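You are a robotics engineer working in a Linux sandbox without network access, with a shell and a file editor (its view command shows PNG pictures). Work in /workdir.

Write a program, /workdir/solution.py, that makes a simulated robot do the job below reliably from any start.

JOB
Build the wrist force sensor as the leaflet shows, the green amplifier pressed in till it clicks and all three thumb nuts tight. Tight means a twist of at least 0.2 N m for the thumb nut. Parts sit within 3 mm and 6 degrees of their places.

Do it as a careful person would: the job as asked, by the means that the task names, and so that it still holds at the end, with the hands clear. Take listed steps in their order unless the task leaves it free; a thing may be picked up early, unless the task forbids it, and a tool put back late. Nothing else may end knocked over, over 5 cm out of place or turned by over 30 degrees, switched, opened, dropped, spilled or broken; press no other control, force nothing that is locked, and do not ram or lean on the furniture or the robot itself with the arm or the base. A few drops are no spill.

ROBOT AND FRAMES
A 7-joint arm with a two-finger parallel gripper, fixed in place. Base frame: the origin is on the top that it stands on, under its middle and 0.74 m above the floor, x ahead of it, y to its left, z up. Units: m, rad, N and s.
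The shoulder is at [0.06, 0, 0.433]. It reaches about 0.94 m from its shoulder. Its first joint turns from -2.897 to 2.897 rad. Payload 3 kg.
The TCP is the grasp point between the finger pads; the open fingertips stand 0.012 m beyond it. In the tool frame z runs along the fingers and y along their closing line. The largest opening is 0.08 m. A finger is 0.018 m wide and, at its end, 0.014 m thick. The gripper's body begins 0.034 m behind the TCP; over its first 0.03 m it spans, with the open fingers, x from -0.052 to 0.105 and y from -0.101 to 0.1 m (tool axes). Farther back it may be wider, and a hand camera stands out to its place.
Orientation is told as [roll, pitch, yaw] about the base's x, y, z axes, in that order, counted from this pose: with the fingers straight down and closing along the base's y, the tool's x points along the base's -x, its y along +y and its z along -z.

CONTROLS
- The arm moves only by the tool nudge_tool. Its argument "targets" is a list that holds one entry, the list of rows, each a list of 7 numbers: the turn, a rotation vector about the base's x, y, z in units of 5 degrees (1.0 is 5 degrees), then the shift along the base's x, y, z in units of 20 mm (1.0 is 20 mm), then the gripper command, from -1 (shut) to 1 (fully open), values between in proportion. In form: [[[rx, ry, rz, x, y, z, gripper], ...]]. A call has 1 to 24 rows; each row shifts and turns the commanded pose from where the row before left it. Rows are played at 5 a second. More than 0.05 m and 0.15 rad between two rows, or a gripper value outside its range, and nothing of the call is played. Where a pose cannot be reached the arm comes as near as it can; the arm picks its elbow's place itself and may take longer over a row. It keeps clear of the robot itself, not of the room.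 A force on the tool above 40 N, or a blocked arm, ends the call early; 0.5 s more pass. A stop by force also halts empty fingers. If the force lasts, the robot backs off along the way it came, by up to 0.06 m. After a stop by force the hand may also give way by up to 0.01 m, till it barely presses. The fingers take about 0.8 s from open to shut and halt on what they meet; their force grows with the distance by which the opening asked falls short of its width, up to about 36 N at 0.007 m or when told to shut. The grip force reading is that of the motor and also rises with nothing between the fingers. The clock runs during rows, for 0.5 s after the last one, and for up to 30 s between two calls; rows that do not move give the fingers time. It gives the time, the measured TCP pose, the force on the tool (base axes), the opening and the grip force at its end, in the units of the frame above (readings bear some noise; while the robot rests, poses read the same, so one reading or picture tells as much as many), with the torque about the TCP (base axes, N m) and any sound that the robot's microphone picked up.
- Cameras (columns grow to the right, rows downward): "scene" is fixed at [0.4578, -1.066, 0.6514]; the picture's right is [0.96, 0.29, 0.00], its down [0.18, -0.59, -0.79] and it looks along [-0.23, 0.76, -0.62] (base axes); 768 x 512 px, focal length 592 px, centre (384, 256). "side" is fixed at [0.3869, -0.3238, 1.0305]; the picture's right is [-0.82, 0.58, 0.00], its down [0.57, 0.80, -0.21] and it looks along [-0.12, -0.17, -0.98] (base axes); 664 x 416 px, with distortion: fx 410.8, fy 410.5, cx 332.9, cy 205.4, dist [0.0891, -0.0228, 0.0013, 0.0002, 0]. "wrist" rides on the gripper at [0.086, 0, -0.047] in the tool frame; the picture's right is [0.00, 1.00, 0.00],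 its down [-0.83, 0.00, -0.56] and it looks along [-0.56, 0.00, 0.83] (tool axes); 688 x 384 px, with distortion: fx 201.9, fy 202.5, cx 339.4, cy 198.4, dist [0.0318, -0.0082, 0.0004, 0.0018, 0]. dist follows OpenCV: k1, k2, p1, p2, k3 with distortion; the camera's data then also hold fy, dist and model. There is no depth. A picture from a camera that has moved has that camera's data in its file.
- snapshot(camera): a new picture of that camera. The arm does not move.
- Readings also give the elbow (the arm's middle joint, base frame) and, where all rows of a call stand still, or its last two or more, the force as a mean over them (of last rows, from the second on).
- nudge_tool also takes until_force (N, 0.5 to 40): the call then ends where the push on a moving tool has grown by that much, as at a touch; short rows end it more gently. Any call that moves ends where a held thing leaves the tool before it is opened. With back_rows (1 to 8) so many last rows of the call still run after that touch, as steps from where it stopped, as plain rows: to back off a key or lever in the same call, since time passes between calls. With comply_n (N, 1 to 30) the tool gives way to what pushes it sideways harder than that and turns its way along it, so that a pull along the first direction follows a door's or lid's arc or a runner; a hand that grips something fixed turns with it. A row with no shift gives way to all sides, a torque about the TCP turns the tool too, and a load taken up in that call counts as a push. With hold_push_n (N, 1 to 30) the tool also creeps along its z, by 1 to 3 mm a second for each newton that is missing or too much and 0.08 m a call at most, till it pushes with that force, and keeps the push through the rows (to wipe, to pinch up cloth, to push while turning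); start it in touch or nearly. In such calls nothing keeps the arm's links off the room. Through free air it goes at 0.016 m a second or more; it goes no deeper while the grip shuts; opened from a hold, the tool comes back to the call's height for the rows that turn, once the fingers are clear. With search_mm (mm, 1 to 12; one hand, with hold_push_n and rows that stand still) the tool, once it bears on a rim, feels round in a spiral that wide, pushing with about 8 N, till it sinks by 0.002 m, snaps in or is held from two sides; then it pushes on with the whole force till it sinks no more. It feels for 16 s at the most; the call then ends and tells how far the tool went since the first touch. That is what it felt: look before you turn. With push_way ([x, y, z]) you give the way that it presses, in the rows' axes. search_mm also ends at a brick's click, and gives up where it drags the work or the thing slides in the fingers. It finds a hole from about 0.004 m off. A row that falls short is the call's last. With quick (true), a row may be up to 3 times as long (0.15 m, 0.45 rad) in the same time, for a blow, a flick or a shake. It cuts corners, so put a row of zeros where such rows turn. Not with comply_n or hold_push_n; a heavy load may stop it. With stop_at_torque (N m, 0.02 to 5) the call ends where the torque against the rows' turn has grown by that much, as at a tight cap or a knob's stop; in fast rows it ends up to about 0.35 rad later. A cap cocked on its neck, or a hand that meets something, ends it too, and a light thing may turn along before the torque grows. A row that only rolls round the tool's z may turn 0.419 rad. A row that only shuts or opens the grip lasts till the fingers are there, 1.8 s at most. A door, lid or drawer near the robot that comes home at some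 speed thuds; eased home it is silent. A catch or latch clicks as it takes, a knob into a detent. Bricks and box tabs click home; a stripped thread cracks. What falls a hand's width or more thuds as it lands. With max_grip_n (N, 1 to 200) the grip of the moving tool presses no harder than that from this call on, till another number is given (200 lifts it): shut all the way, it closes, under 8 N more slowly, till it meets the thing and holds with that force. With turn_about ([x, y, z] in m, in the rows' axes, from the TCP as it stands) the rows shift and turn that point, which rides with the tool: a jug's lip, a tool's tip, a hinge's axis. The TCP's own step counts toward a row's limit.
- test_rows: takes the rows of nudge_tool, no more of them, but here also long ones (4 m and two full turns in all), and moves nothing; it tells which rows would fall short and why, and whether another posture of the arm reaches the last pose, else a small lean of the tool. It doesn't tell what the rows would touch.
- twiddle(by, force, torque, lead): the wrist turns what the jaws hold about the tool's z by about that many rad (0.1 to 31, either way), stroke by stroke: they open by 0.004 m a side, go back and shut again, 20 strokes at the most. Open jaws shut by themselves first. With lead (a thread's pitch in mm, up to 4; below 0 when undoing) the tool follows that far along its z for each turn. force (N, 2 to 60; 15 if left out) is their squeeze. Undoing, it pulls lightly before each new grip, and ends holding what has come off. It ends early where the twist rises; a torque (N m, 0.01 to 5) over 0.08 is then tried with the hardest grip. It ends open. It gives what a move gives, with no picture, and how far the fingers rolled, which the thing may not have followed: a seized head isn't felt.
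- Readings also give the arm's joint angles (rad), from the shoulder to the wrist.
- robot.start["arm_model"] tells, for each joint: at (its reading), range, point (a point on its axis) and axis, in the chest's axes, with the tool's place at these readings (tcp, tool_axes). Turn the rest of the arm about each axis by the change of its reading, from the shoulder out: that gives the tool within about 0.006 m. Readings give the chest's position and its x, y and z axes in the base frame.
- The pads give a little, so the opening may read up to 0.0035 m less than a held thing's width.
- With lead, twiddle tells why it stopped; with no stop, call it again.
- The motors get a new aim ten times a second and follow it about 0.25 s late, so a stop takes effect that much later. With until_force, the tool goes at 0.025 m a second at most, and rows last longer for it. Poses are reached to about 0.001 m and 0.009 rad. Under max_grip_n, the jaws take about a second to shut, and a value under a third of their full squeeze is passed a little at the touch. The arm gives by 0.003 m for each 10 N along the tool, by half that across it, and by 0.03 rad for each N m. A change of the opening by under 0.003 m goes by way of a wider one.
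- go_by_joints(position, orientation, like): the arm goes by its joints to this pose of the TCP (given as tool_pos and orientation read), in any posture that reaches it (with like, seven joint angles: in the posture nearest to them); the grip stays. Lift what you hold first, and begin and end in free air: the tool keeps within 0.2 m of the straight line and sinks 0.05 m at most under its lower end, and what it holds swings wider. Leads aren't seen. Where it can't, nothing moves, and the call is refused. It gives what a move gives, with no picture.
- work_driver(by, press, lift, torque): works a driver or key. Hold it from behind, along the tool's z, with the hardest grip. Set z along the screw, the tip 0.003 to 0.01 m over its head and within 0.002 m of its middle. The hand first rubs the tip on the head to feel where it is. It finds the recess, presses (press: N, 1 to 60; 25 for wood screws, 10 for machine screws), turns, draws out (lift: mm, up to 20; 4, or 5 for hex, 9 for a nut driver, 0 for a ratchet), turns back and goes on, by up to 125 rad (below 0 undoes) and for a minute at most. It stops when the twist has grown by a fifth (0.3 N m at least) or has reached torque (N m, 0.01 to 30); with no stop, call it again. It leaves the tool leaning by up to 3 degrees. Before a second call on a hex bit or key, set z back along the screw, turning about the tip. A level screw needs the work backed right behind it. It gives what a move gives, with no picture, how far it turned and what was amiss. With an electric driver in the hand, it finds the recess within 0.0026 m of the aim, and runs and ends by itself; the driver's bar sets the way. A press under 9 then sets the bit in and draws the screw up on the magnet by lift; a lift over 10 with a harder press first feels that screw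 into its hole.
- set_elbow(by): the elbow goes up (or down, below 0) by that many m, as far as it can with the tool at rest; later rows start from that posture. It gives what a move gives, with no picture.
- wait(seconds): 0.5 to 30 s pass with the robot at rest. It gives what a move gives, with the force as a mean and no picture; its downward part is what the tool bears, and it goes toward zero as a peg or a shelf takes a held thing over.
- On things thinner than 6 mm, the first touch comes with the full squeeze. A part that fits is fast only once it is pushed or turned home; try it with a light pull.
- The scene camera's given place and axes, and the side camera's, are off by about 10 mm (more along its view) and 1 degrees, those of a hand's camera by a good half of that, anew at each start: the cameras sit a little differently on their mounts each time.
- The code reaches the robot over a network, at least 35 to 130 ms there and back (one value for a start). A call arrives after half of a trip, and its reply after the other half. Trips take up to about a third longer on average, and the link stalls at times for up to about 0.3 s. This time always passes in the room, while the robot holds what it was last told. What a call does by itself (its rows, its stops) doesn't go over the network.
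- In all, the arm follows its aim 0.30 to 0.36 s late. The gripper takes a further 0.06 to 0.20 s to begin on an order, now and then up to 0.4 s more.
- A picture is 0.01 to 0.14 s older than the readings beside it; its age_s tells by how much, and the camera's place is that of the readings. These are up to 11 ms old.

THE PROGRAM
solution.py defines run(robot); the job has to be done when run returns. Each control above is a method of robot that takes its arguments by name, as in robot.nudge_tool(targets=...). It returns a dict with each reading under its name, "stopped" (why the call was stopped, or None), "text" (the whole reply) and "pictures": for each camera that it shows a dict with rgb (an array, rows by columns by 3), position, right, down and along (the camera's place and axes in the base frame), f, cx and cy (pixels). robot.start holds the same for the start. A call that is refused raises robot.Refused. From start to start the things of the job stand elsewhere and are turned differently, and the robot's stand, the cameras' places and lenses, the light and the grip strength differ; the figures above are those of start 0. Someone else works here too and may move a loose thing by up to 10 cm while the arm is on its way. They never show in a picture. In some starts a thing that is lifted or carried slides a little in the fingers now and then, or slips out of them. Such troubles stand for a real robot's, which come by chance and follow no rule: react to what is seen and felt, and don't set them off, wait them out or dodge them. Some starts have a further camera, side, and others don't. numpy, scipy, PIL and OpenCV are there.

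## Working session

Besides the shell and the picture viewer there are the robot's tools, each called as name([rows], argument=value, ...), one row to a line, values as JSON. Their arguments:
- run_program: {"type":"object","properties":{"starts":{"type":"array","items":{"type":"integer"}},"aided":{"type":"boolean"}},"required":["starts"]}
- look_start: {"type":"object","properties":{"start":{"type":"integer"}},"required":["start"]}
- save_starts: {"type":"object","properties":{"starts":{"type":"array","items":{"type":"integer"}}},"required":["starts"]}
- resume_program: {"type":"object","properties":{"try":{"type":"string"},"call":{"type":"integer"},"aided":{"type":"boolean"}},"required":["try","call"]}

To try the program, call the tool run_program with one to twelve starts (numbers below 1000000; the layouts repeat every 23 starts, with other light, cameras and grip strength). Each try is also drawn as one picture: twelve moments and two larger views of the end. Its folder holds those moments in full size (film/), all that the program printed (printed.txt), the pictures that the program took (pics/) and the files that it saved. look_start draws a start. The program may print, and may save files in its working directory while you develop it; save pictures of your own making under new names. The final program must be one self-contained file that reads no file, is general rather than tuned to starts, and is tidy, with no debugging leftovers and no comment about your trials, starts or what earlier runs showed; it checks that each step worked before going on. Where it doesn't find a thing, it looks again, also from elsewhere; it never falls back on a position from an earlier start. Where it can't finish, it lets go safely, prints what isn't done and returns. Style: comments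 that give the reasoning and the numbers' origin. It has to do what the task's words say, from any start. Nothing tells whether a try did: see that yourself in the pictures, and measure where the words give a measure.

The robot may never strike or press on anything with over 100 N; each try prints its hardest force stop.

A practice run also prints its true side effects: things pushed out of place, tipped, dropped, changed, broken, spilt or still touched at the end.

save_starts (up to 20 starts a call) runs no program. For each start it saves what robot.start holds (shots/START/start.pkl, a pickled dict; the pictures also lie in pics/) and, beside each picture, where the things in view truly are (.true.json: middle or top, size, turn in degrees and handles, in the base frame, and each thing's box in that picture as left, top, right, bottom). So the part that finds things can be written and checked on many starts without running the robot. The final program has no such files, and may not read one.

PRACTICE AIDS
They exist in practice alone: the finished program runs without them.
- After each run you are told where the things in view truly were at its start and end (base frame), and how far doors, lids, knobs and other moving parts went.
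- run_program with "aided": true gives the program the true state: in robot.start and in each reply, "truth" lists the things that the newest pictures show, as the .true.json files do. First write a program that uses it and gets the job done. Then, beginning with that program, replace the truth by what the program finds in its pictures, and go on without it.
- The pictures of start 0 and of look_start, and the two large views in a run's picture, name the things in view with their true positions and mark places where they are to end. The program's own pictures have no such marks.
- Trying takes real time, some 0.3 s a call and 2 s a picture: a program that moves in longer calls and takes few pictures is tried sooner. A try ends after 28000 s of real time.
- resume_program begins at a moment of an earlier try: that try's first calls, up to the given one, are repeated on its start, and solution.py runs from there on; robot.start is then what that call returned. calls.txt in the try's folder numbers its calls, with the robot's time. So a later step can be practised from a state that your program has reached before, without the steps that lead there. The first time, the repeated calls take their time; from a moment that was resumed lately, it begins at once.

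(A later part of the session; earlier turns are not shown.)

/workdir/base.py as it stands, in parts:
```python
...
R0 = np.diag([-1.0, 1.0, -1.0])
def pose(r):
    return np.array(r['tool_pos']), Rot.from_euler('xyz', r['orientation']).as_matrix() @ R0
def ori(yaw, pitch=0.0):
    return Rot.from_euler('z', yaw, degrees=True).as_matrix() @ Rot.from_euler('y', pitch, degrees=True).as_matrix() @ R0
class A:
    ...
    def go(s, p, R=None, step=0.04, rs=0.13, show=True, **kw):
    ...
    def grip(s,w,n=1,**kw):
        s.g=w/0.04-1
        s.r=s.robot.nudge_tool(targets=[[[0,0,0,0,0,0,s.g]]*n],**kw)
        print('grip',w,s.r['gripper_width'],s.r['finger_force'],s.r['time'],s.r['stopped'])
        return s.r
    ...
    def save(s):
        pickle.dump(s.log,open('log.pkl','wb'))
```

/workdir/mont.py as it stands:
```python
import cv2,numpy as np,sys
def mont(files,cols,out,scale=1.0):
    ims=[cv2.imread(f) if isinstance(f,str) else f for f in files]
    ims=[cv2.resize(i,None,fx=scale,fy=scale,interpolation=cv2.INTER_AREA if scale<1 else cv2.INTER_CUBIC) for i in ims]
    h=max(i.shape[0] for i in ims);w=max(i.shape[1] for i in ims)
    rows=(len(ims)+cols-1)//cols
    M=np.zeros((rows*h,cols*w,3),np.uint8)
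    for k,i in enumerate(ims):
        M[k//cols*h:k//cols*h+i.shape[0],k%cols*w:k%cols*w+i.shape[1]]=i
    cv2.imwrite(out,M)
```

View /workdir/v/a.png

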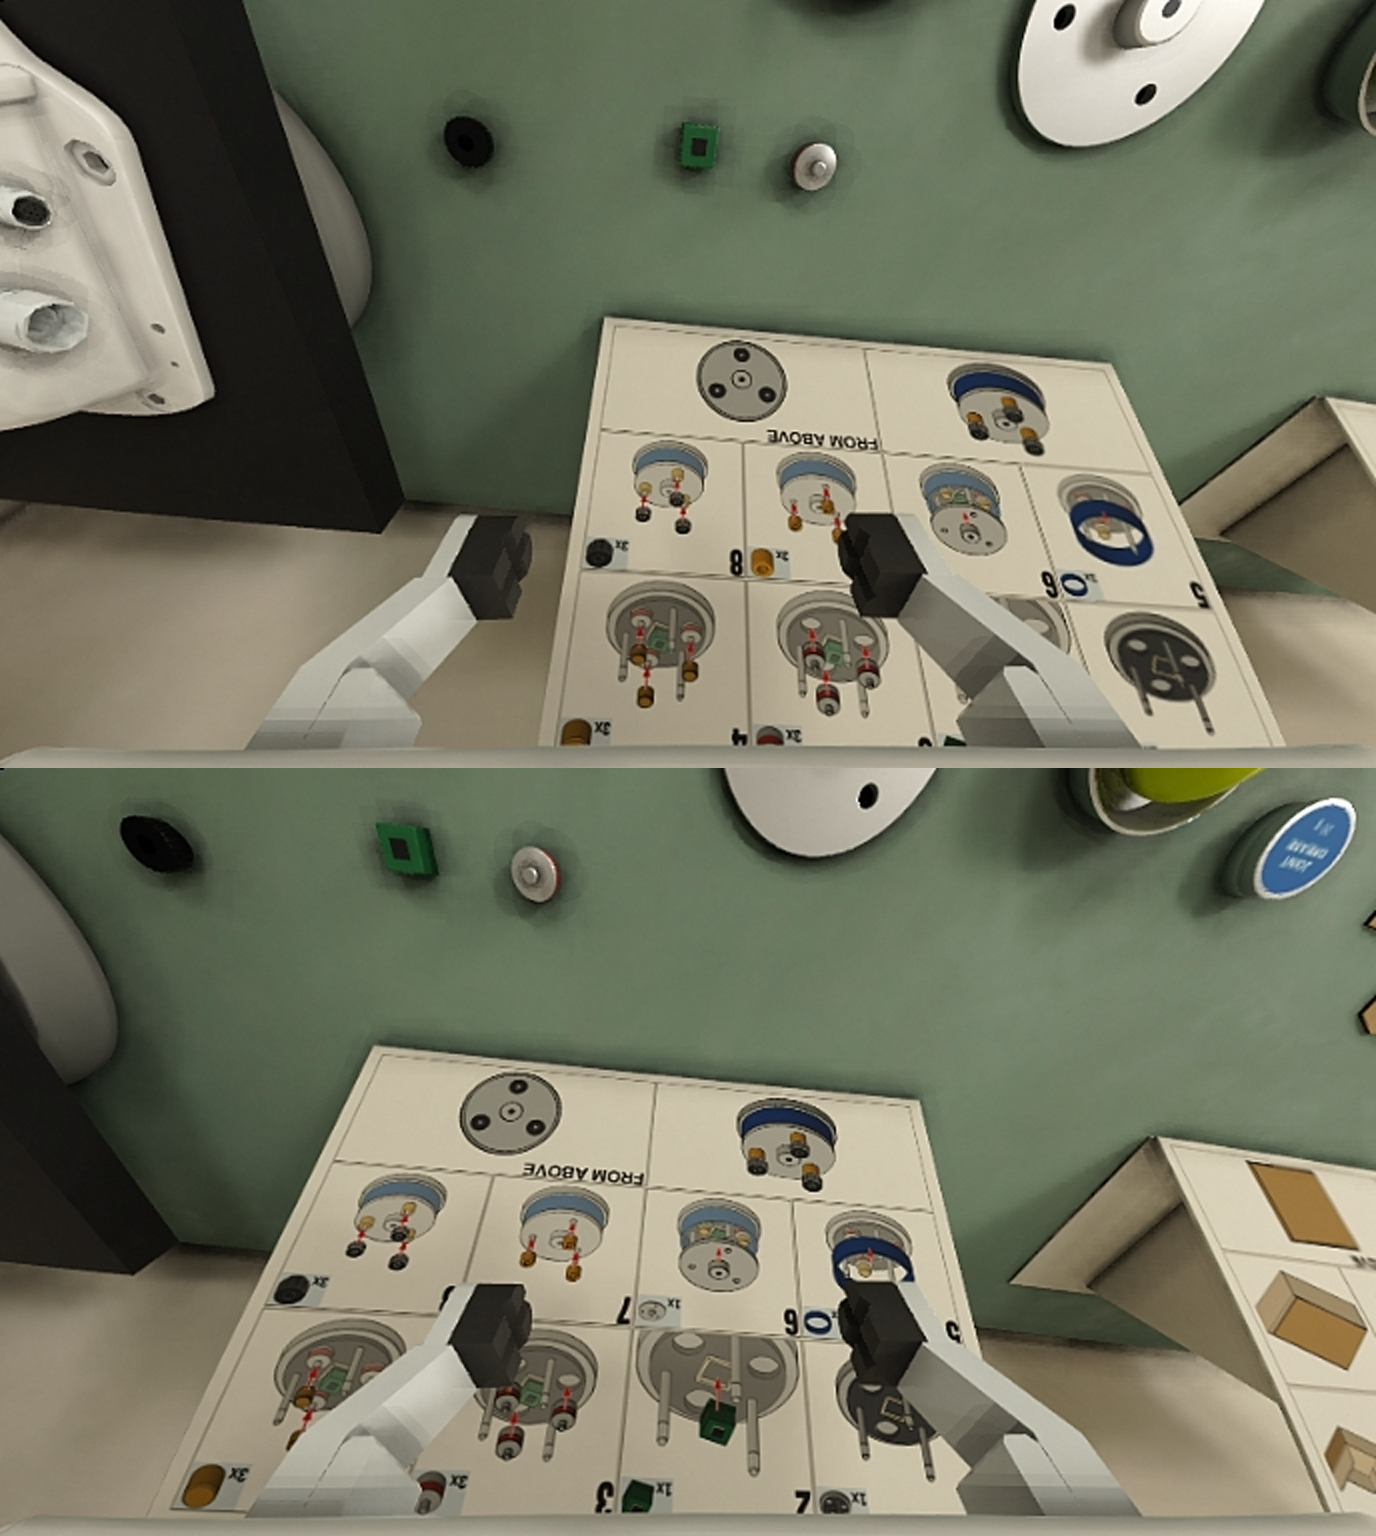

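View /workdir/v/b.png

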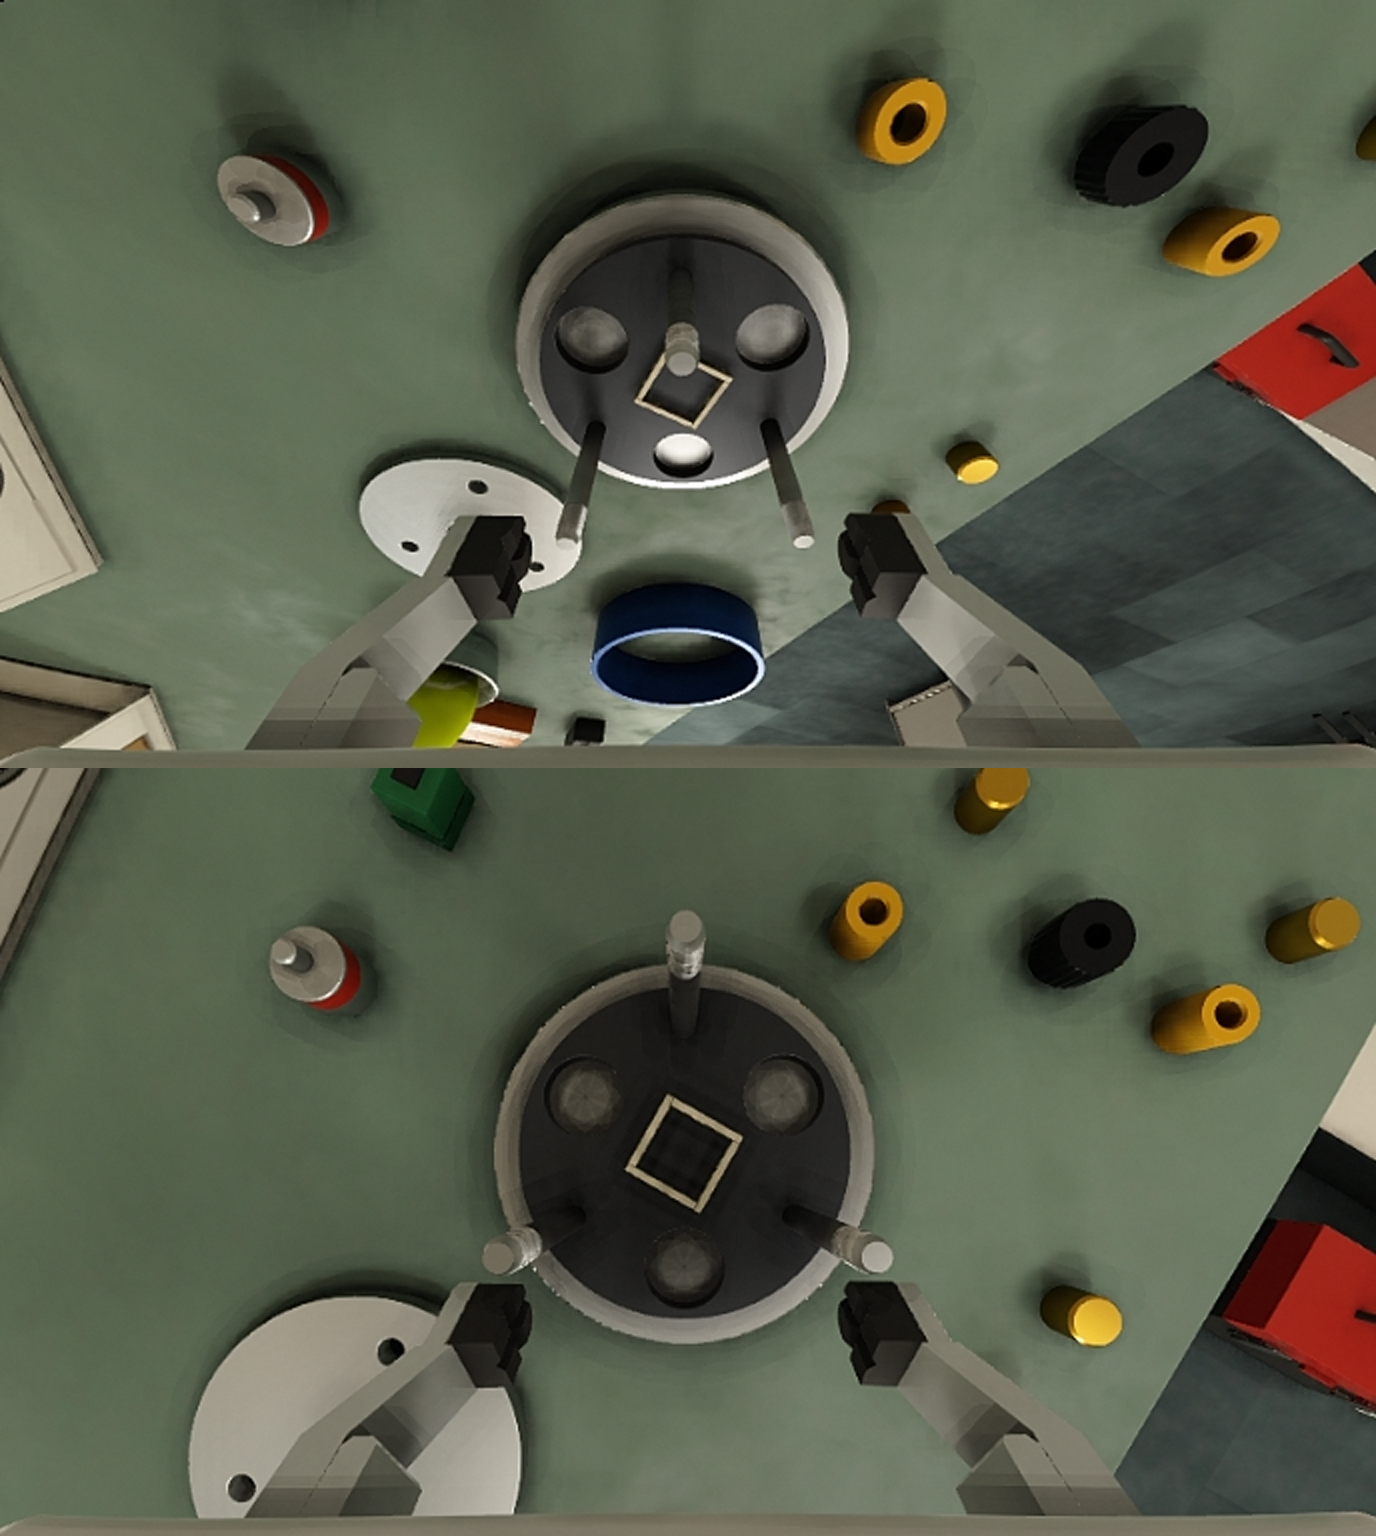

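```bash
cd /workdir; python3 -c "
from mont import *
P='runs/004_start0/pics/'
mont([cv2.imread(P+f'{k:03d}_wrist.png')[130:330,240:440] for k in (39,44,49,54)]+[cv2.imread(P+f'{k:03d}_wrist.png')[110:310,240:440] for k in (58,)]+[cv2.imread(P+'029_scene.png')[130:330,280:480]],3,'v/a.png',2.6)
"
```

```text
(no output)
```

View /workdir/v/a.png

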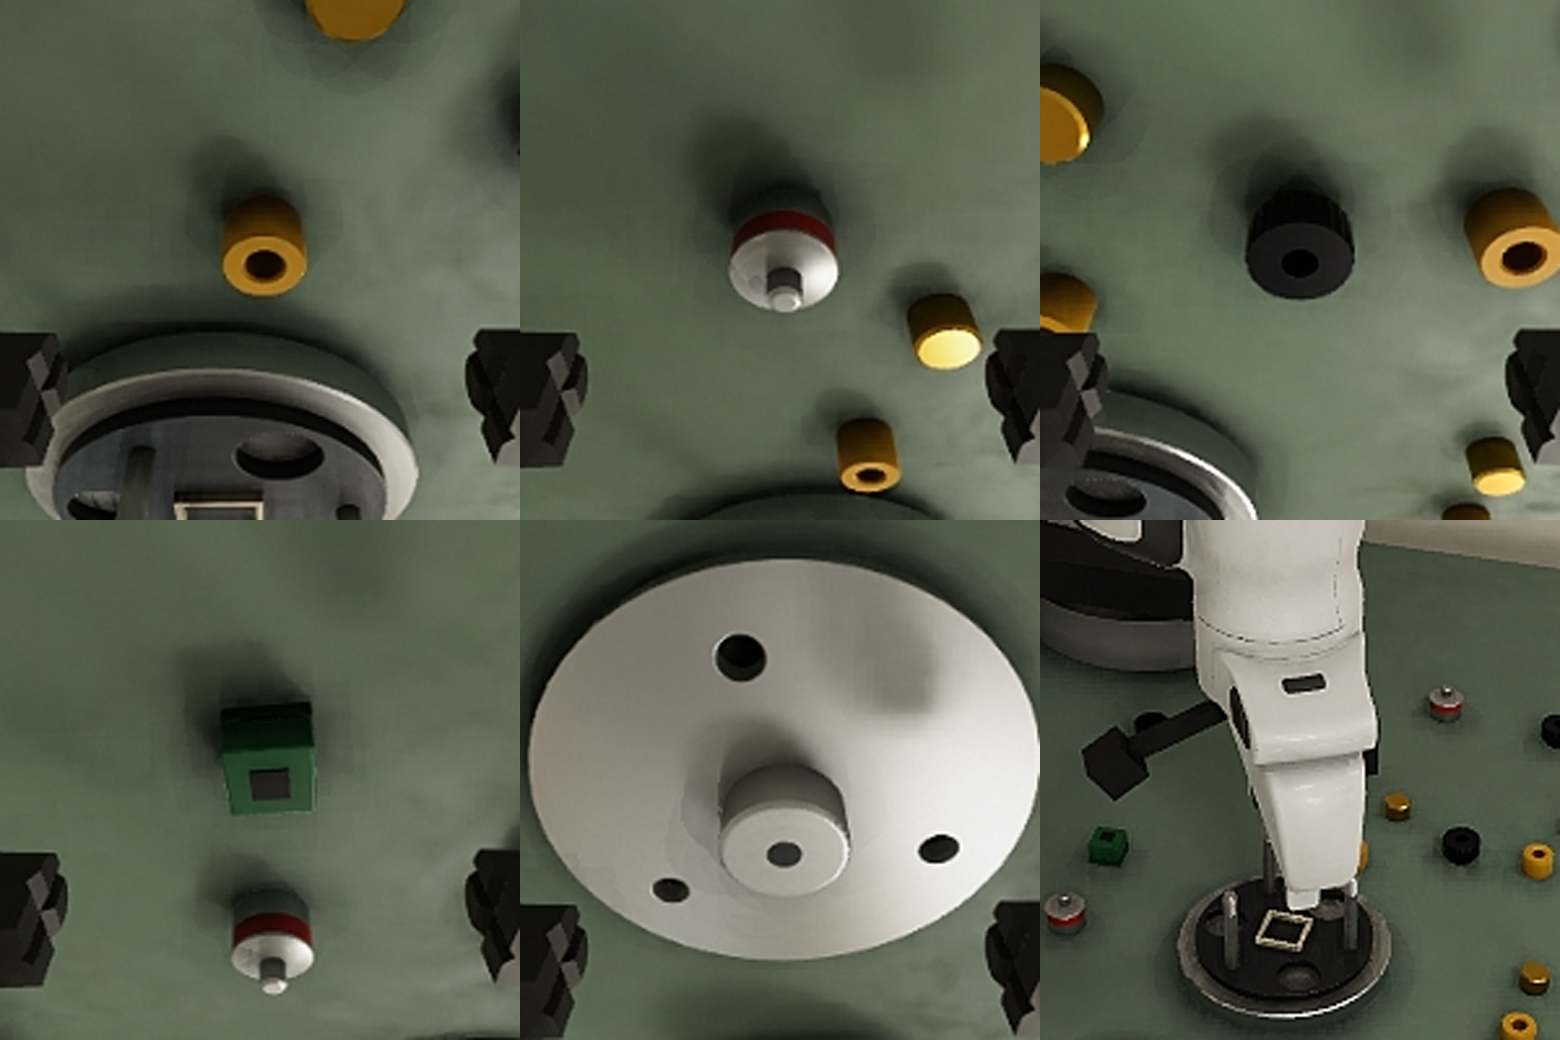

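```bash
cd /workdir; cat > geo.py <<'E'
import json, glob, pickle
import numpy as np, cv2
from scipy.spatial.transform import Rotation as Rot
from scipy.optimize import least_squares
from scipy.ndimage import map_coordinates
def load(path):
    d=json.load(open(path[:-4]+'.json')); d['rgb']=cv2.imread(path)[:,:,::-1].copy(); return d
class V:
    def __init__(s,d):
        s.d=d; s.p0=np.array(d['position'],float); R=np.array([d['right'],d['down'],d['along']],float).T
        u,_,vt=np.linalg.svd(R); s.R0=u@vt
        s.f=np.array([d['f'],d.get('fy',d['f'])]); s.c=np.array([d['cx'],d['cy']]); s.k=np.array(d.get('dist',[0]*5),float)
        s.img=d['rgb']; s.F=cv2.GaussianBlur(np.sqrt(d['rgb'].astype(np.float32)*255),(0,0),0.6)
    def proj(s,P,h=np.zeros(6)):
        R=s.R0@Rot.from_rotvec(h[3:6]).as_matrix(); p=s.p0+s.R0@h[:3]
        q=(P-p)@R; x=q[:,0]/q[:,2]; y=q[:,1]/q[:,2]; r2=x*x+y*y
        k1,k2,p1,p2,k3=s.k
        if len(h)>6: k1=k1+h[9]; k2=k2+h[10]
        g=1+k1*r2+k2*r2*r2
        u=np.c_[x*g+2*p1*x*y+p2*(r2+2*x*x), y*g+p1*(r2+2*y*y)+2*p2*x*y]
        if len(h)>6: return u*s.f*(1+h[6])+s.c+h[7:9]*200
        return u*s.f+s.c
def circ(c,r,z,n=64,a0=0,a1=2*np.pi):
    a=np.linspace(a0,a1,n,endpoint=False); return np.c_[c[0]+r*np.cos(a),c[1]+r*np.sin(a),np.full(n,z)]
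def ortho(v,c,z,half,res,h=np.zeros(6)):
    g=np.arange(-half,half,res); X,Y=np.meshgrid(g,-g)
    u=v.proj(np.c_[X.ravel()+c[0],Y.ravel()+c[1],np.full(X.size,z)],h).reshape(*X.shape,2).astype(np.float32)
    return cv2.remap(v.img,u[...,0],u[...,1],cv2.INTER_CUBIC)
E
cat base.py > solution.py; cat >> solution.py <<'E'
def run(robot):
    a=A(robot)
    F=np.array([0.235,-0.395,0])
    a.go(F+[0,0,0.2],ori(-60))
    def look(T,yaw,pitch,d,tag):
        R=ori(yaw,pitch); al=R@np.array([-0.56,0,0.83]); al/=np.linalg.norm(al)
        p=np.array(T)-al*d-R@[0.086,0,-0.047]
        q=pose(a.r)[0]; a.go([q[0],q[1],max(q[2],0.13)],show=False); a.go([p[0],p[1],max(p[2],0.13)],R,show=False); a.go(p,R); a.grip(0.08,2); 
        r=a.r; s=robot.snapshot(camera='wrist'); a.log.append((tag,r,s))
    for yaw in (-150,-105,-60,-15,30):
        for pitch,d in ((-15,0.2),(0,0.18),(15,0.17),(34,0.17)):
            look(F+[0,0,0.02],yaw,pitch,d,'fl')
    for name,p in (('bush',[0.387,-0.425]),('cap',[0.388,-0.374]),('cell',[0.271,-0.097]),('nut',[0.319,-0.264]),('amp',[0.091,-0.33])):
        for yaw,pitch in ((-90,-20),(-90,0),(-20,0),(-50,15)):
            if name=='amp' and yaw>-60: yaw-=100
            look(p+[0.01],yaw,pitch,0.125 if pitch>=0 else 0.14,name)
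    for name,p in (('plate',[0.187,-0.552]),('ring',[0.347,-0.6])):
        for yaw,pitch in ((-90,-20),(-90,0),(-150,0),(-120,20)):
            look(p+[0.01],yaw,pitch,0.16,name)
    q=pose(a.r)[0];a.go([q[0],q[1],0.2])
    a.save()
E
```

```text
(no output)
```

run_program(starts=[0])

```text
start 0: the program ran to its end; ended at 241 s after 242 calls; force stops 0; side effects: none; picture: runs/005_start0/film.png
truly, at the start (base frame, m): load cell middle [0.271, -0.097, 0.013], turned 140.0 degrees; load cap middle [0.388, -0.374, 0.006], turned -122.0 degrees; preload bush middle [0.37, -0.264, 0.008], turned 47.0 degrees; load cell middle [0.223, -0.197, 0.013], turned 167.0 degrees; load cap middle [0.267, -0.23, 0.006], turned 11.0 degrees; preload bush middle [0.387, -0.425, 0.008], turned 64.0 degrees; load cell middle [0.092, -0.403, 0.013], turned -10.0 degrees; load cap middle [0.39, -0.215, 0.006], turned -107.0 degrees; preload bush middle [0.25, -0.291, 0.008], turned 110.0 degrees; housing ring middle [0.347, -0.6, 0.015], turned 95.0 degrees; tool plate middle [0.187, -0.552, 0.011], turned -168.0 degrees; amplifier module middle [0.091, -0.33, 0.008], turned -86.0 degrees; thumb nut middle [0.07, -0.192, 0.008], turned -95.0 degrees; thumb nut middle [0.359, -0.109, 0.008], turned -55.0 degrees; thumb nut middle [0.319, -0.264, 0.008], turned 125.0 degrees; sensor flange middle [0.235, -0.395, 0.039], turned 90.0 degrees
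truly, at the end (base frame, m): load cell middle [0.271, -0.097, 0.013], turned 140.0 degrees; load cap middle [0.388, -0.374, 0.006], turned -122.0 degrees; preload bush middle [0.37, -0.264, 0.008], turned 47.0 degrees; load cell middle [0.223, -0.197, 0.013], turned 167.0 degrees; load cap middle [0.267, -0.23, 0.006], turned 11.0 degrees; preload bush middle [0.387, -0.425, 0.008], turned 64.0 degrees; load cell middle [0.092, -0.403, 0.013], turned -10.0 degrees; load cap middle [0.39, -0.215, 0.006], turned -107.0 degrees; preload bush middle [0.25, -0.291, 0.008], turned 110.0 degrees; housing ring middle [0.347, -0.6, 0.015], turned 95.0 degrees; tool plate middle [0.187, -0.552, 0.011], turned -168.0 degrees; amplifier module middle [0.091, -0.33, 0.008], turned -86.0 degrees; thumb nut middle [0.07, -0.192, 0.008], turned -95.0 degrees; thumb nut middle [0.359, -0.109, 0.008], turned -55.0 degrees; thumb nut middle [0.319, -0.264, 0.008], turned 125.0 degrees; tennis ball middle [0.204, -0.712, 0.037], turned 79.0 degrees
3  0.05  0.22] None 178.3 [] [-0.7, 0.0, 0.0] [-0.26, 0.651, -0.417, 2.407, 0.693, 0.492, -0.435]
grip 0.08 0.0799 0.1 179.4 None
go [ 0.091  -0.3136  0.0775] err [-0.1  0.9 -1. ] [ 0.12 -0.   -0.41] None 184.4 [] [0.0, 0.4, -0.4] [-0.405, 0.668, -0.681, 2.66, 2.641, 0.403, -1.983]
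grip 0.08 0.0799 0.1 185.4 None
go [ 0.091  -0.3461  0.0666] err [-0.1 -0.   1.2] [0.   0.   0.22] None 189.2 [] [-0.6, 0.6, -0.1] [-1.031, 0.565, -0.176, 2.573, 1.478, 0.094, -1.094]
grip 0.08 0.0799 0.0 190.3 None
go [ 0.083  -0.3439  0.0666] err [-0.6  0.4  0.1] [0.   0.   0.37] None 194.1 [] [-1.2, 0.2, -1.0] [-0.944, 0.583, -0.272, 2.573, 1.546, 0.148, -0.632]
grip 0.08 0.0799 0.1 195.2 None
go [ 0.0649 -0.3451  0.0605] err [ 0.1 -1.   0.1] [-0.   -0.21 -0.03] None 199.1 [] [-0.5, 0.1, 0.2] [-0.962, 0.606, -0.464, 2.543, 1.34, 0.525, -0.073]
grip 0.08 0.0799 0.2 200.1 None
go [ 0.187  -0.5194  0.0893] err [-0.1  0.  -0.2] [ 0.   -0.   -0.01] None 205.2 [] [0.8, -0.7, -0.3] [-1.333, 0.733, 0.222, 2.175, 1.267, -0.286, -0.923]
grip 0.08 0.0799 0.0 206.3 None
go [ 0.187  -0.5485  0.0956] err [-0.4 -0.4  0.2] [ 0.11 -0.   -0.3 ] None 209.7 [] [0.2, -0.1, -0.5] [-0.738, 0.789, -0.55, 2.051, 0.82, 0.534, -0.314]
grip 0.08 0.0799 0.0 210.7 None
go [ 0.19   -0.5503  0.0956] err [-0.5  1.1  0.3] [ 0.09 -0.15 -0.11] None 215.0 [] [-0.6, 0.4, 0.3] [-0.588, 0.874, -0.702, 2.025, 1.002, 0.634, 0.635]
grip 0.08 0.0799 0.1 216.1 None
go [ 0.174  -0.5745  0.0917] err [-0.4 -0.3 -0.1] [-0.05  0.15  0.35] None 219.5 [] [-0.6, 0.3, 0.8] [-0.888, 0.937, -0.6, 1.735, 0.836, 1.063, 0.145]
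grip 0.08 0.0799 0.1 220.6 None
go [ 0.347  -0.5674  0.0893] err [ 0.3  0.2 -0.3] [ 0.12  0.16 -0.13] None 224.7 [] [0.4, -0.4, 0.7] [-0.51, 0.93, -0.478, 1.922, 0.911, 0.162, -0.08]
grip 0.08 0.0799 0.0 225.7 None
go [ 0.347  -0.5965  0.0956] err [-0.9 -0.8  0.5] [-0.52  0.23 -0.13] None 229.0 [] [0.0, -0.1, -0.5] [-0.597, 0.991, -0.583, 1.658, 0.754, 0.723, 0.019]
grip 0.08 0.0799 0.1 230.1 None
go [ 0.35   -0.5983  0.0956] err [-0.2 -0.  -0. ] [ 0.06 -0.1   0.29] None 234.3 [] [0.4, 0.2, 0.7] [-0.492, 1.075, -0.723, 1.623, 0.925, 0.819, 0.988]
grip 0.08 0.0799 0.0 235.4 None
go [ 0.334  -0.6225  0.0917] err [ 0.4 -0.3 -0.2] [-0.05  0.15 -0.05] None 238.8 [] [-0.7, -0.6, 0.2] [-0.834, 1.127, -0.545, 1.302, 0.843, 1.192, 0.461]
grip 0.08 0.0799 0.0 239.9 None
go [ 0.3343 -0.6224  0.2   ] err [ 0.   0.6 -0.3] [-0.05  0.03 -0.  ] None 241.2 [] [-0.6, 0.4, 0.1] [-0.768, 0.937, -0.635, 1.389, 0.789, 1.311, 0.492]
```

```bash
cd /workdir; cat > t1.py <<'E'
from geo import *
from mont import mont
L=pickle.load(open('runs/005_start0/log.pkl','rb'))
vs=[V(s['pictures']['wrist']) for t,r,s in L if t=='fl']
ims=[ortho(vs[i],(0.235,-0.395),0.018,0.075,0.0003)[:,:,::-1] for i in (0,1,3,9,16,19)]
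mont(ims,3,'v/a.png')
E
python3 t1.py
```

```text
(no output)
```

View /workdir/v/a.png

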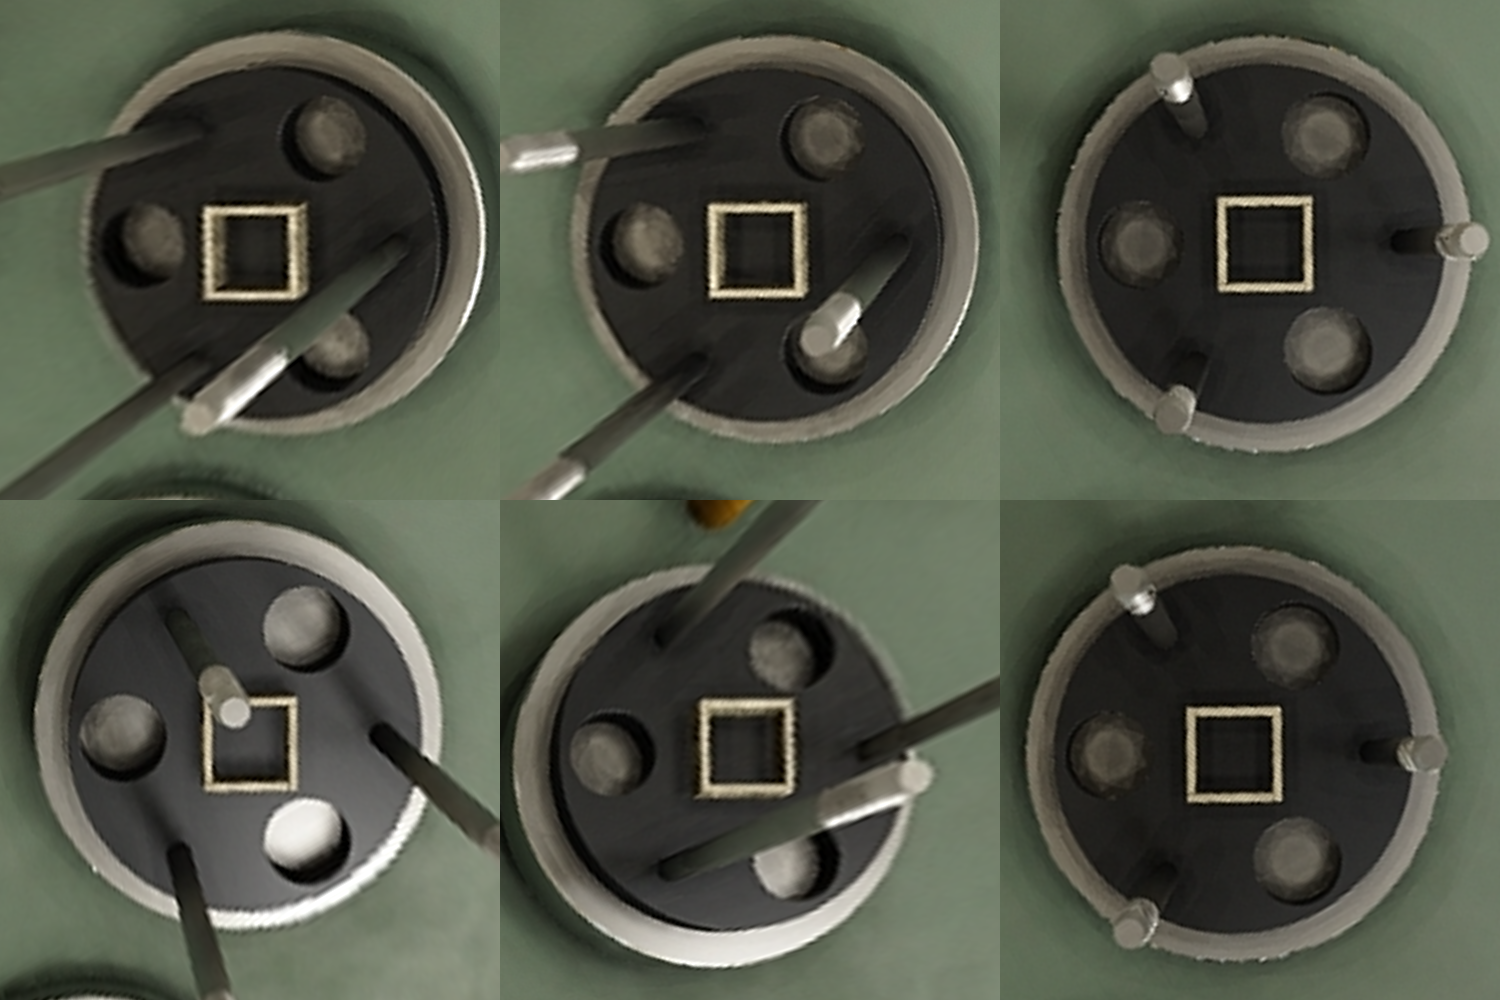

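```bash
cd /workdir; cat >> geo.py <<'E'
def meas(v,P,Q,h,w,pol,thr=4):
    """P points, Q = P moved along tangent; pol: +1 brighter to the right/outside, -1 darker, 0 any, 2 ridge"""
    u=v.proj(P,h); t=v.proj(Q,h)-u; t/=np.linalg.norm(t,axis=1)[:,None]+1e-12; n=np.c_[-t[:,1],t[:,0]]
    s=np.arange(-w-1,w+1.01,0.25)
    S=u[:,None]+s[None,:,None]*n[:,None]
    prof=np.stack([sum(map_coordinates(v.F[...,c],[S[...,1]+k*t[:,1:2],S[...,0]+k*t[:,0:1]],order=1,mode='nearest') for k in (-1,0,1))/3 for c in range(3)],-1)
    if pol==2:
        g=prof.mean(-1); sc=2*g[:,4:-4]-g[:,:-8]-g[:,8:]; sc=sc+0.5*(g[:,4:-4]-g.min(1)[:,None]); ss=s[4:-4]
    else:
        d=prof[:,4:]-prof[:,:-4]; ss=s[2:-2]
        sc=np.linalg.norm(d,axis=-1)/1.73 if pol==0 else pol*d.mean(-1)
    i=np.clip(sc.argmax(1),1,sc.shape[1]-2); a=np.arange(len(i))
    y0,y1,y2=sc[a,i-1],sc[a,i],sc[a,i+1]
    off=ss[i]+0.25*np.clip(0.5*(y0-y2)/np.minimum(y0-2*y1+y2,-1e-6),-1,1)
    H,W=v.F.shape[:2]
    ok=(y1>thr)&(y1>=y0)&(y1>=y2)&(u[:,0]>3)&(u[:,0]<W-3)&(u[:,1]>3)&(u[:,1]<H-3)
    return u+off[:,None]*n,n,ok
def circle(c,r,z,n=48):
    return circ(c,r,z,n),circ(c,r,z,n,0.01,2*np.pi+0.01)
def square(c,a,z,yaw,n=8,frac=0.75):
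    P=[];Q=[]
    for k in range(4):
        b=yaw+k*np.pi/2; e=np.array([np.cos(b),np.sin(b)]); t=np.array([-e[1],e[0]])
        for s in np.linspace(-frac,frac,n):
            p=np.array(c[:2])+e*a+t*a*s; P.append([*p,z]); Q.append([*(p+t*1e-4),z])
    return np.array(P),np.array(Q)
def fit(vs,model,x0,free,ws,verbose=True):
    x=dict(x0)
    hk=['h%d'%i for i in range(11) if 'h%d'%i in x]
    for w in ws:
        h=np.array([x[k] for k in hk])
        M=[[meas(v,P,Q,h,w,pol) for nm,(P,Q),pol in model(x,v)] for v in vs]
        def res(z,split=False):
            y=dict(x); y.update(zip(free,z)); h=np.array([y[k] for k in hk]); out=[]
            for v,m in zip(vs,M):
                fs=model(y,v); U=v.proj(np.concatenate([f[1][0] for f in fs]),h); i=0
                for (nm,(P,Q),pol),(u,n,ok) in zip(fs,m):
                    out.append((nm,(((U[i:i+len(P)]-u)*n).sum(1))[ok])); i+=len(P)
            return out if split else np.concatenate([o[1] for o in out])
        r=least_squares(res,[x[k] for k in free],loss='cauchy',f_scale=max(0.25,w/6),x_scale=1e-3,max_nfev=12)
        x.update(zip(free,r.x))
    if verbose:
        o=res(r.x,True)
        print({nm:(sum(len(b) for a,b in o if a==nm),round(float(np.median(np.abs(np.concatenate([b for a,b in o if a==nm])))),2)) for nm in dict(o)})
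        print({k:round(float(x[k])*1000,2) for k in free})
    return x
def draw(v,feats,h,c,half=80,s=4):
    u0=v.proj(np.array([c]),h)[0]
    Mx=np.array([[s,0,(half-u0[0])*s],[0,s,(half-u0[1])*s]],float)
    im=cv2.warpAffine(v.img[:,:,::-1].copy(),Mx,(2*half*s,2*half*s),flags=cv2.INTER_CUBIC)
    for nm,(P,Q),pol in feats:
        for u in v.proj(P,h): cv2.circle(im,tuple(int(round(a)) for a in Mx@[*u,1]),1,(0,0,255),-1)
    return im
E
cat > t1.py <<'E'
from geo import *
from mont import mont
L=pickle.load(open('runs/005_start0/log.pkl','rb'))
vs=[V(s['pictures']['wrist']) for t,r,s in L if t=='fl']
def model(x,v):
    c=np.array([x['x'],x['y']]); e=lambda a:np.array([np.cos(a+x['a']),np.sin(a+x['a'])])
    f=[('disc',circle(c,x['rd'],x['zd'],72),1),('rim',circle(c,x['rr'],x['zr'],72),0),('sock',square(c,x['s'],x['zs'],x['a']),2)]
    if x.get('full'):
      for k in range(3):
        f.append(('pocket',circle(c+x['Rp']*e(np.pi/3+k*2*np.pi/3),x['rp'],x['zp'],24),0))
        f.append(('tip',circle(c+x['Rs']*e(k*2*np.pi/3),x['rt'],x['zt'],12),0))
    return f
x={'h%d'%i:0 for i in range(11)}
x.update(x=0.235,y=-0.395,a=0,rd=0.054,zd=0.018,rr=0.063,zr=0.014,s=0.013,zs=0.021,Rp=0.038,rp=0.013,zp=0.018,Rs=0.042,rt=0.003,zt=0.078)
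H=['h%d'%i for i in range(6)]
x=fit(vs,model,x,H,[8,5,3])
x=fit(vs,model,x,H+['a','rd','zd','rr','zr','s','zs'],[3,2,1.5])
x['full']=1
x=fit(vs,model,x,['Rp','rp','Rs'],[4,2])
x=fit(vs,model,x,H+['x','y','a','rd','zd','rr','zr','s','zs','Rp','rp','Rs','rt','zt'],[2,1.5,1.5])
pickle.dump(x,open('x.pkl','wb'))
h=np.array([x['h%d'%i] for i in range(11)])
mont([draw(vs[i],model(x,vs[i]),h,[0.235,-0.395,0.03],95,4) for i in (0,3,9,16)],2,'v/a.png')
x=fit(vs,model,x,['h%d'%i for i in range(11)]+['x','y','a','rd','zd','rr','zr','s','zs','Rp','rp','Rs','rt','zt'],[1.5,1.5])
E
time python3 t1.py
```

```text
{'disc': (1375, 0.61), 'rim': (1354, 0.53), 'sock': (590, 1.17)}
{'h0': -0.52, 'h1': 5.77, 'h2': 1.57, 'h3': 4.62, 'h4': -3.08, 'h5': 4.56}
{'disc': (1333, 0.38), 'rim': (1332, 0.34), 'sock': (634, 0.21)}
{'h0': -0.2, 'h1': 3.96, 'h2': -15.5, 'h3': -8.27, 'h4': -5.21, 'h5': 10.96, 'a': -1.97, 'rd': 58.37, 'zd': 19.74, 'rr': 69.27, 'zr': 13.99, 's': 13.5, 'zs': 25.47}
{'disc': (1354, 0.39), 'rim': (1324, 0.34), 'sock': (635, 0.21), 'pocket': (1220, 1.12), 'tip': (428, 1.33)}
{'Rp': 40.1, 'rp': 13.3, 'Rs': 42.92}
{'disc': (1262, 0.18), 'rim': (1327, 0.23), 'sock': (634, 0.19), 'pocket': (1049, 0.77), 'tip': (645, 0.26)}
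{'h0': -0.55, 'h1': 2.88, 'h2': -6.35, 'h3': -11.27, 'h4': -3.47, 'h5': 10.93, 'x': 234.69, 'y': -394.61, 'a': -2.21, 'rd': 55.17, 'zd': 20.44, 'rr': 66.09, 'zr': 13.91, 's': 12.89, 'zs': 25.06, 'Rp': 38.06, 'rp': 12.44, 'Rs': 42.16, 'rt': 2.99, 'zt': 77.41}
{'disc': (1251, 0.18), 'rim': (1325, 0.22), 'sock': (634, 0.19), 'pocket': (1047, 0.76), 'tip': (635, 0.24)}
{'h0': -0.54, 'h1': 3.03, 'h2': -5.17, 'h3': -19.23, 'h4': -5.04, 'h5': 10.95, 'h6': -4.81, 'h7': -1.63, 'h8': 9.83, 'h9': 31.75, 'h10': -181.6, 'x': 234.7, 'y': -394.6, 'a': -1.8, 'rd': 54.99, 'zd': 20.33, 'rr': 65.86, 'zr': 13.9, 's': 12.86, 'zs': 24.78, 'Rp': 37.91, 'rp': 12.41, 'Rs': 42.02, 'rt': 2.98, 'zt': 77.21}
real	1m12.468s
user	1m22.484s
sys	0m0.765s
```

View /workdir/v/a.png

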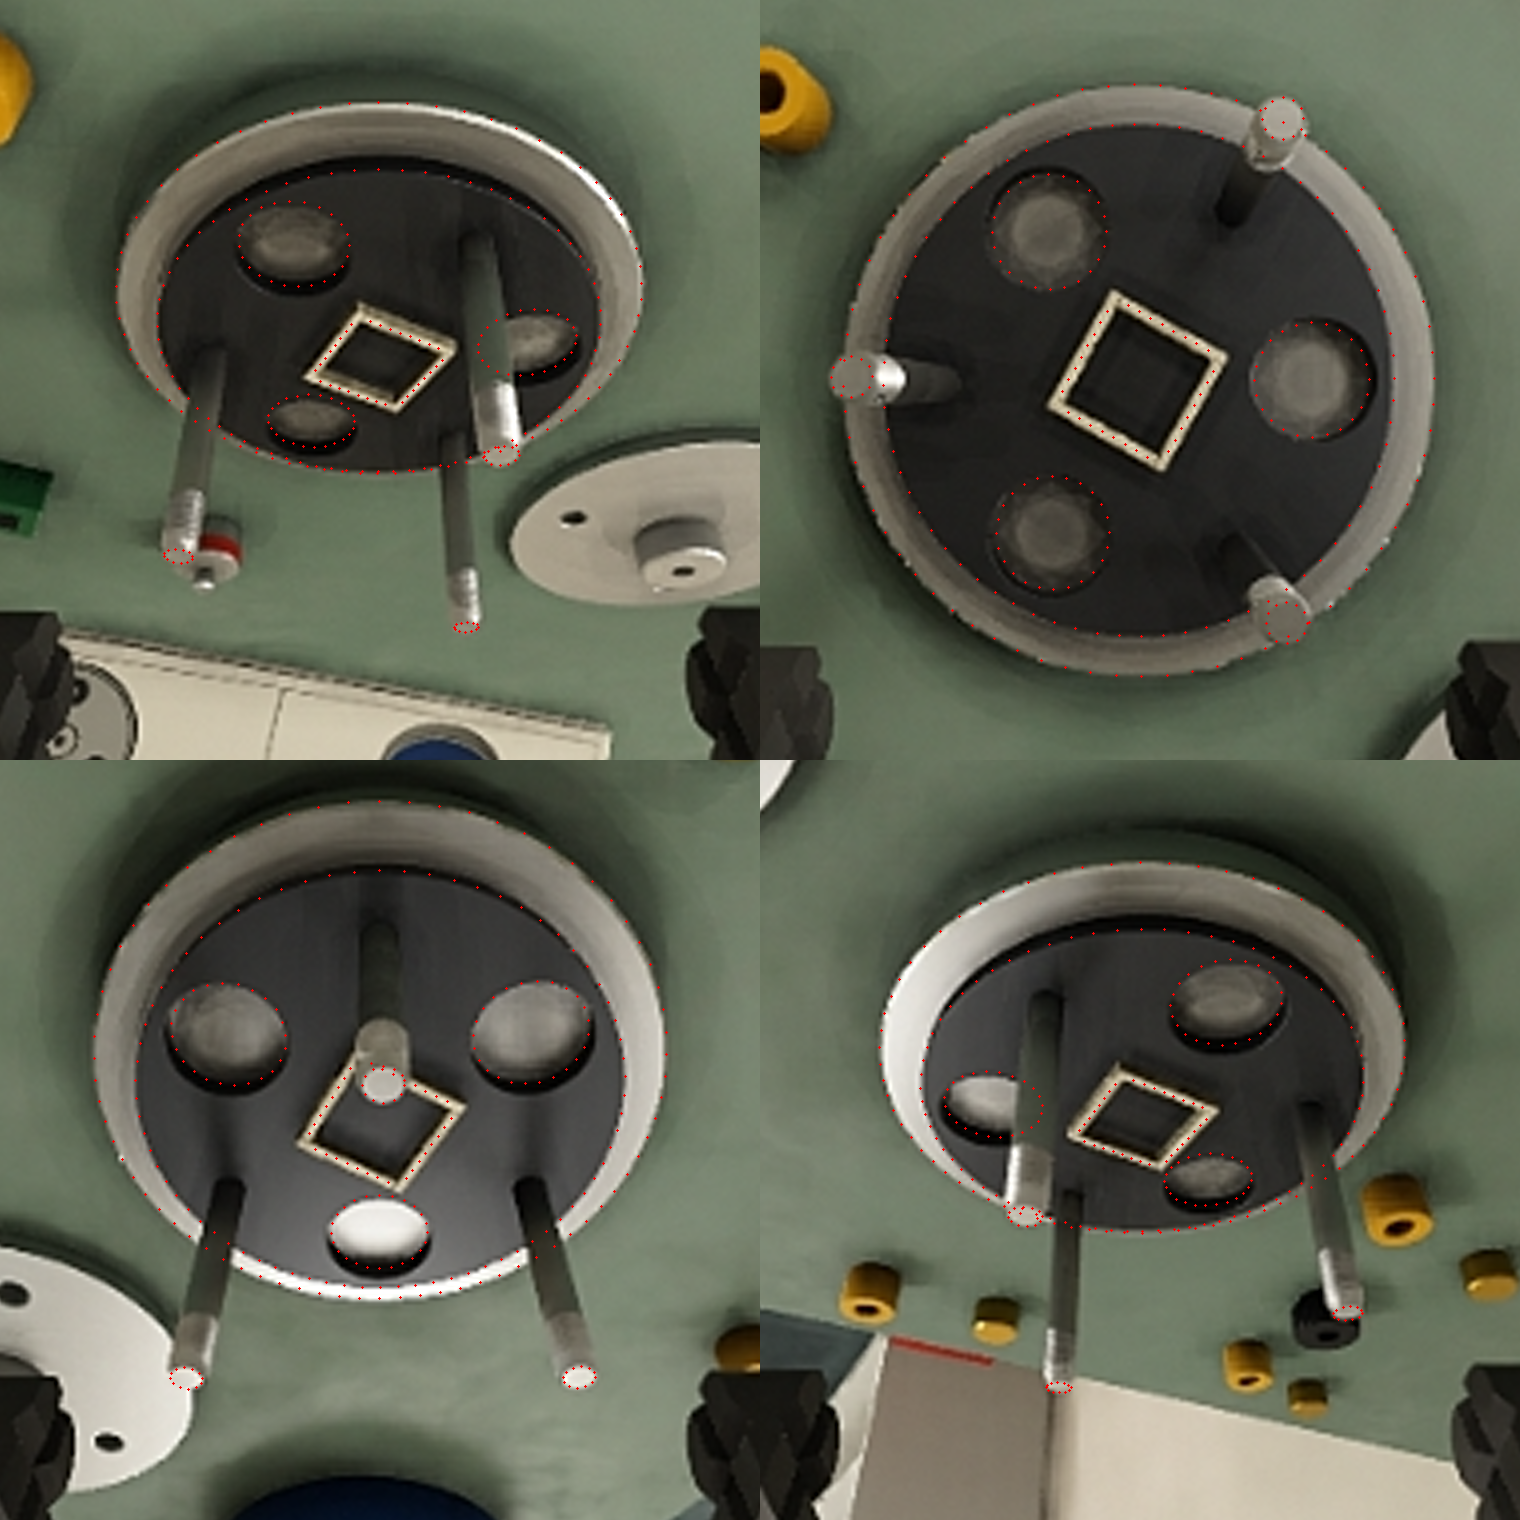

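```bash
cd /workdir; cat > t2.py <<'E'
from geo import *
from mont import mont
L=pickle.load(open('runs/005_start0/log.pkl','rb'))
x=pickle.load(open('x.pkl','rb'))
h=np.array([x['h%d'%i] for i in range(11)])
vs=[V(s['pictures']['wrist']) for t,r,s in L if t=='fl']
def model(x,v):
    c=np.array([x['x'],x['y']]); e=lambda a:np.array([np.cos(a+x['a']),np.sin(a+x['a'])])
    f=[('rim',circle(c,x['rr'],x['zr'],72),0),('sock',square(c,x['s'],x['zs'],x['a']),2)]
    return f
print([tuple(np.round([1000*(y['x']-x['x']),1000*(y['y']-x['y'])],2).tolist()) for y in [fit([v],model,x,['x','y'],[1.5],False) for v in vs]])
H={k:v for k,v in x.items() if k[0]=='h'}
ims=[]
def go(name,p,mod,x0,free,ws=[4,2,1.5],half=40,s=5):
    vs=[V(s['pictures']['wrist']) for t,r,s in L if t==name]
    y=dict(H); y.update(x=p[0],y=p[1],**x0)
    print(name); y=fit(vs,mod,y,['x','y']+free,ws)
    ims.extend(draw(vs[i],mod(y,vs[i]),h,[p[0],p[1],0.01],half,s) for i in (0,3))
C=lambda x:(x['x'],x['y'])
go('bush',[0.387,-0.425],lambda x,v:[('o',circle(C(x),x['r'],x['z'],32),0),('b',circle(C(x),x['rb'],x['z'],16),0)],dict(r=0.01,z=0.015,rb=0.005),['r','z','rb'],[2,1.5],25,8)
go('cap',[0.388,-0.374],lambda x,v:[('o',circle(C(x),x['r'],x['z'],32),0)],dict(r=0.009,z=0.011),['r','z'],[2,1.5],25,8)
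go('cell',[0.271,-0.097],lambda x,v:[('o',circle(C(x),x['r'],x['z'],32),0),('b',circle(C(x),x['rb'],x['zb'],16),0)],dict(r=0.0125,z=0.018,rb=0.003,zb=0.025),['r','z','rb','zb'],[2,1.5],25,8)
go('nut',[0.319,-0.264],lambda x,v:[('o',circle(C(x),x['r'],x['z'],32),0),('b',circle(C(x),x['rb'],x['z'],16),0)],dict(r=0.013,z=0.016,rb=0.004),['r','z','rb'],[2,1.5],25,8)
go('amp',[0.091,-0.33],lambda x,v:[('o',square(C(x),x['r'],x['z'],x['a']),0),('b',square(C(x),x['rb'],x['z'],x['a'],4),0)],dict(r=0.011,z=0.016,rb=0.005,a=np.radians(-86)),['r','z','rb','a'],[2,1.5],25,8)
e=lambda a:np.array([np.cos(a),np.sin(a)])
go('plate',[0.187,-0.552],lambda x,v:[('o',circle(C(x),x['r'],x['z'],64),0),('b',circle(C(x),x['rb'],x['zb'],32),0),('d',circle(C(x),x['rd'],x['zb'],16),0)]+[('hole',circle(C(x)+x['R']*e(x['a']+k*2*np.pi/3),x['rh'],x['z'],16),0) for k in range(3)],dict(r=0.06,z=0.006,rb=0.014,zb=0.021,rd=0.004,R=0.042,rh=0.005,a=np.radians(-168-90)),['r','z','rb','zb','rd','R','rh','a'],[3,2,1.5],100,2)
go('ring',[0.347,-0.6],lambda x,v:[('o',circle(C(x),x['r'],x['z'],64),0),('b',circle(C(x),x['rb'],x['z'],64),0)],dict(r=0.06,z=0.03,rb=0.056),['r','z','rb'],[2,1.5],100,2)
mont(ims,4,'v/a.png')
E
time python3 t2.py
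```

```text
[(0.15, -0.08), (0.32, -0.12), (0.01, -0.07), (-0.2, -0.09), (0.22, 0.15), (0.11, -0.18), (-0.16, -0.04), (0.01, -0.09), (0.1, -0.06), (-0.09, -0.14), (-0.33, -0.03), (0.08, -0.08), (0.1, -0.05), (0.27, -0.05), (-0.03, -0.08), (-0.15, -0.03), (-0.21, -0.14), (0.14, -0.18), (0.06, 0.08), (0.09, -0.02)]
bush
{'o': (128, 0.2), 'b': (64, 0.25)}
{'x': 386.64, 'y': -424.44, 'r': 9.62, 'z': 13.87, 'rb': 4.87}
cap
{'o': (126, 0.2)}
{'x': 387.54, 'y': -373.83, 'r': 8.93, 'z': 10.38}
cell
{'o': (128, 0.17), 'b': (48, 0.21)}
{'x': 270.87, 'y': -96.94, 'r': 12.49, 'z': 15.15, 'rb': 2.32, 'zb': 24.43}
nut
{'o': (118, 0.17), 'b': (64, 0.13)}
{'x': 318.34, 'y': -263.51, 'r': 12.41, 'z': 14.93, 'rb': 4.15}
amp
{'o': (127, 0.27), 'b': (64, 0.19)}
{'x': 90.65, 'y': -329.29, 'r': 9.8, 'z': 15.23, 'rb': 4.56, 'a': -1489.98}
plate
{'o': (256, 0.12), 'b': (126, 0.36), 'd': (64, 0.42), 'hole': (192, 0.17)}
{'x': 186.2, 'y': -551.34, 'r': 60.49, 'z': 6.31, 'rb': 14.73, 'zb': 19.75, 'rd': 3.68, 'R': 42.11, 'rh': 4.8, 'a': -4506.31}
ring
{'o': (232, 0.28), 'b': (254, 0.14)}
{'x': 346.21, 'y': -599.22, 'r': 60.28, 'z': 28.98, 'rb': 55.97}
real	0m5.112s
user	0m4.738s
sys	0m0.550s
```

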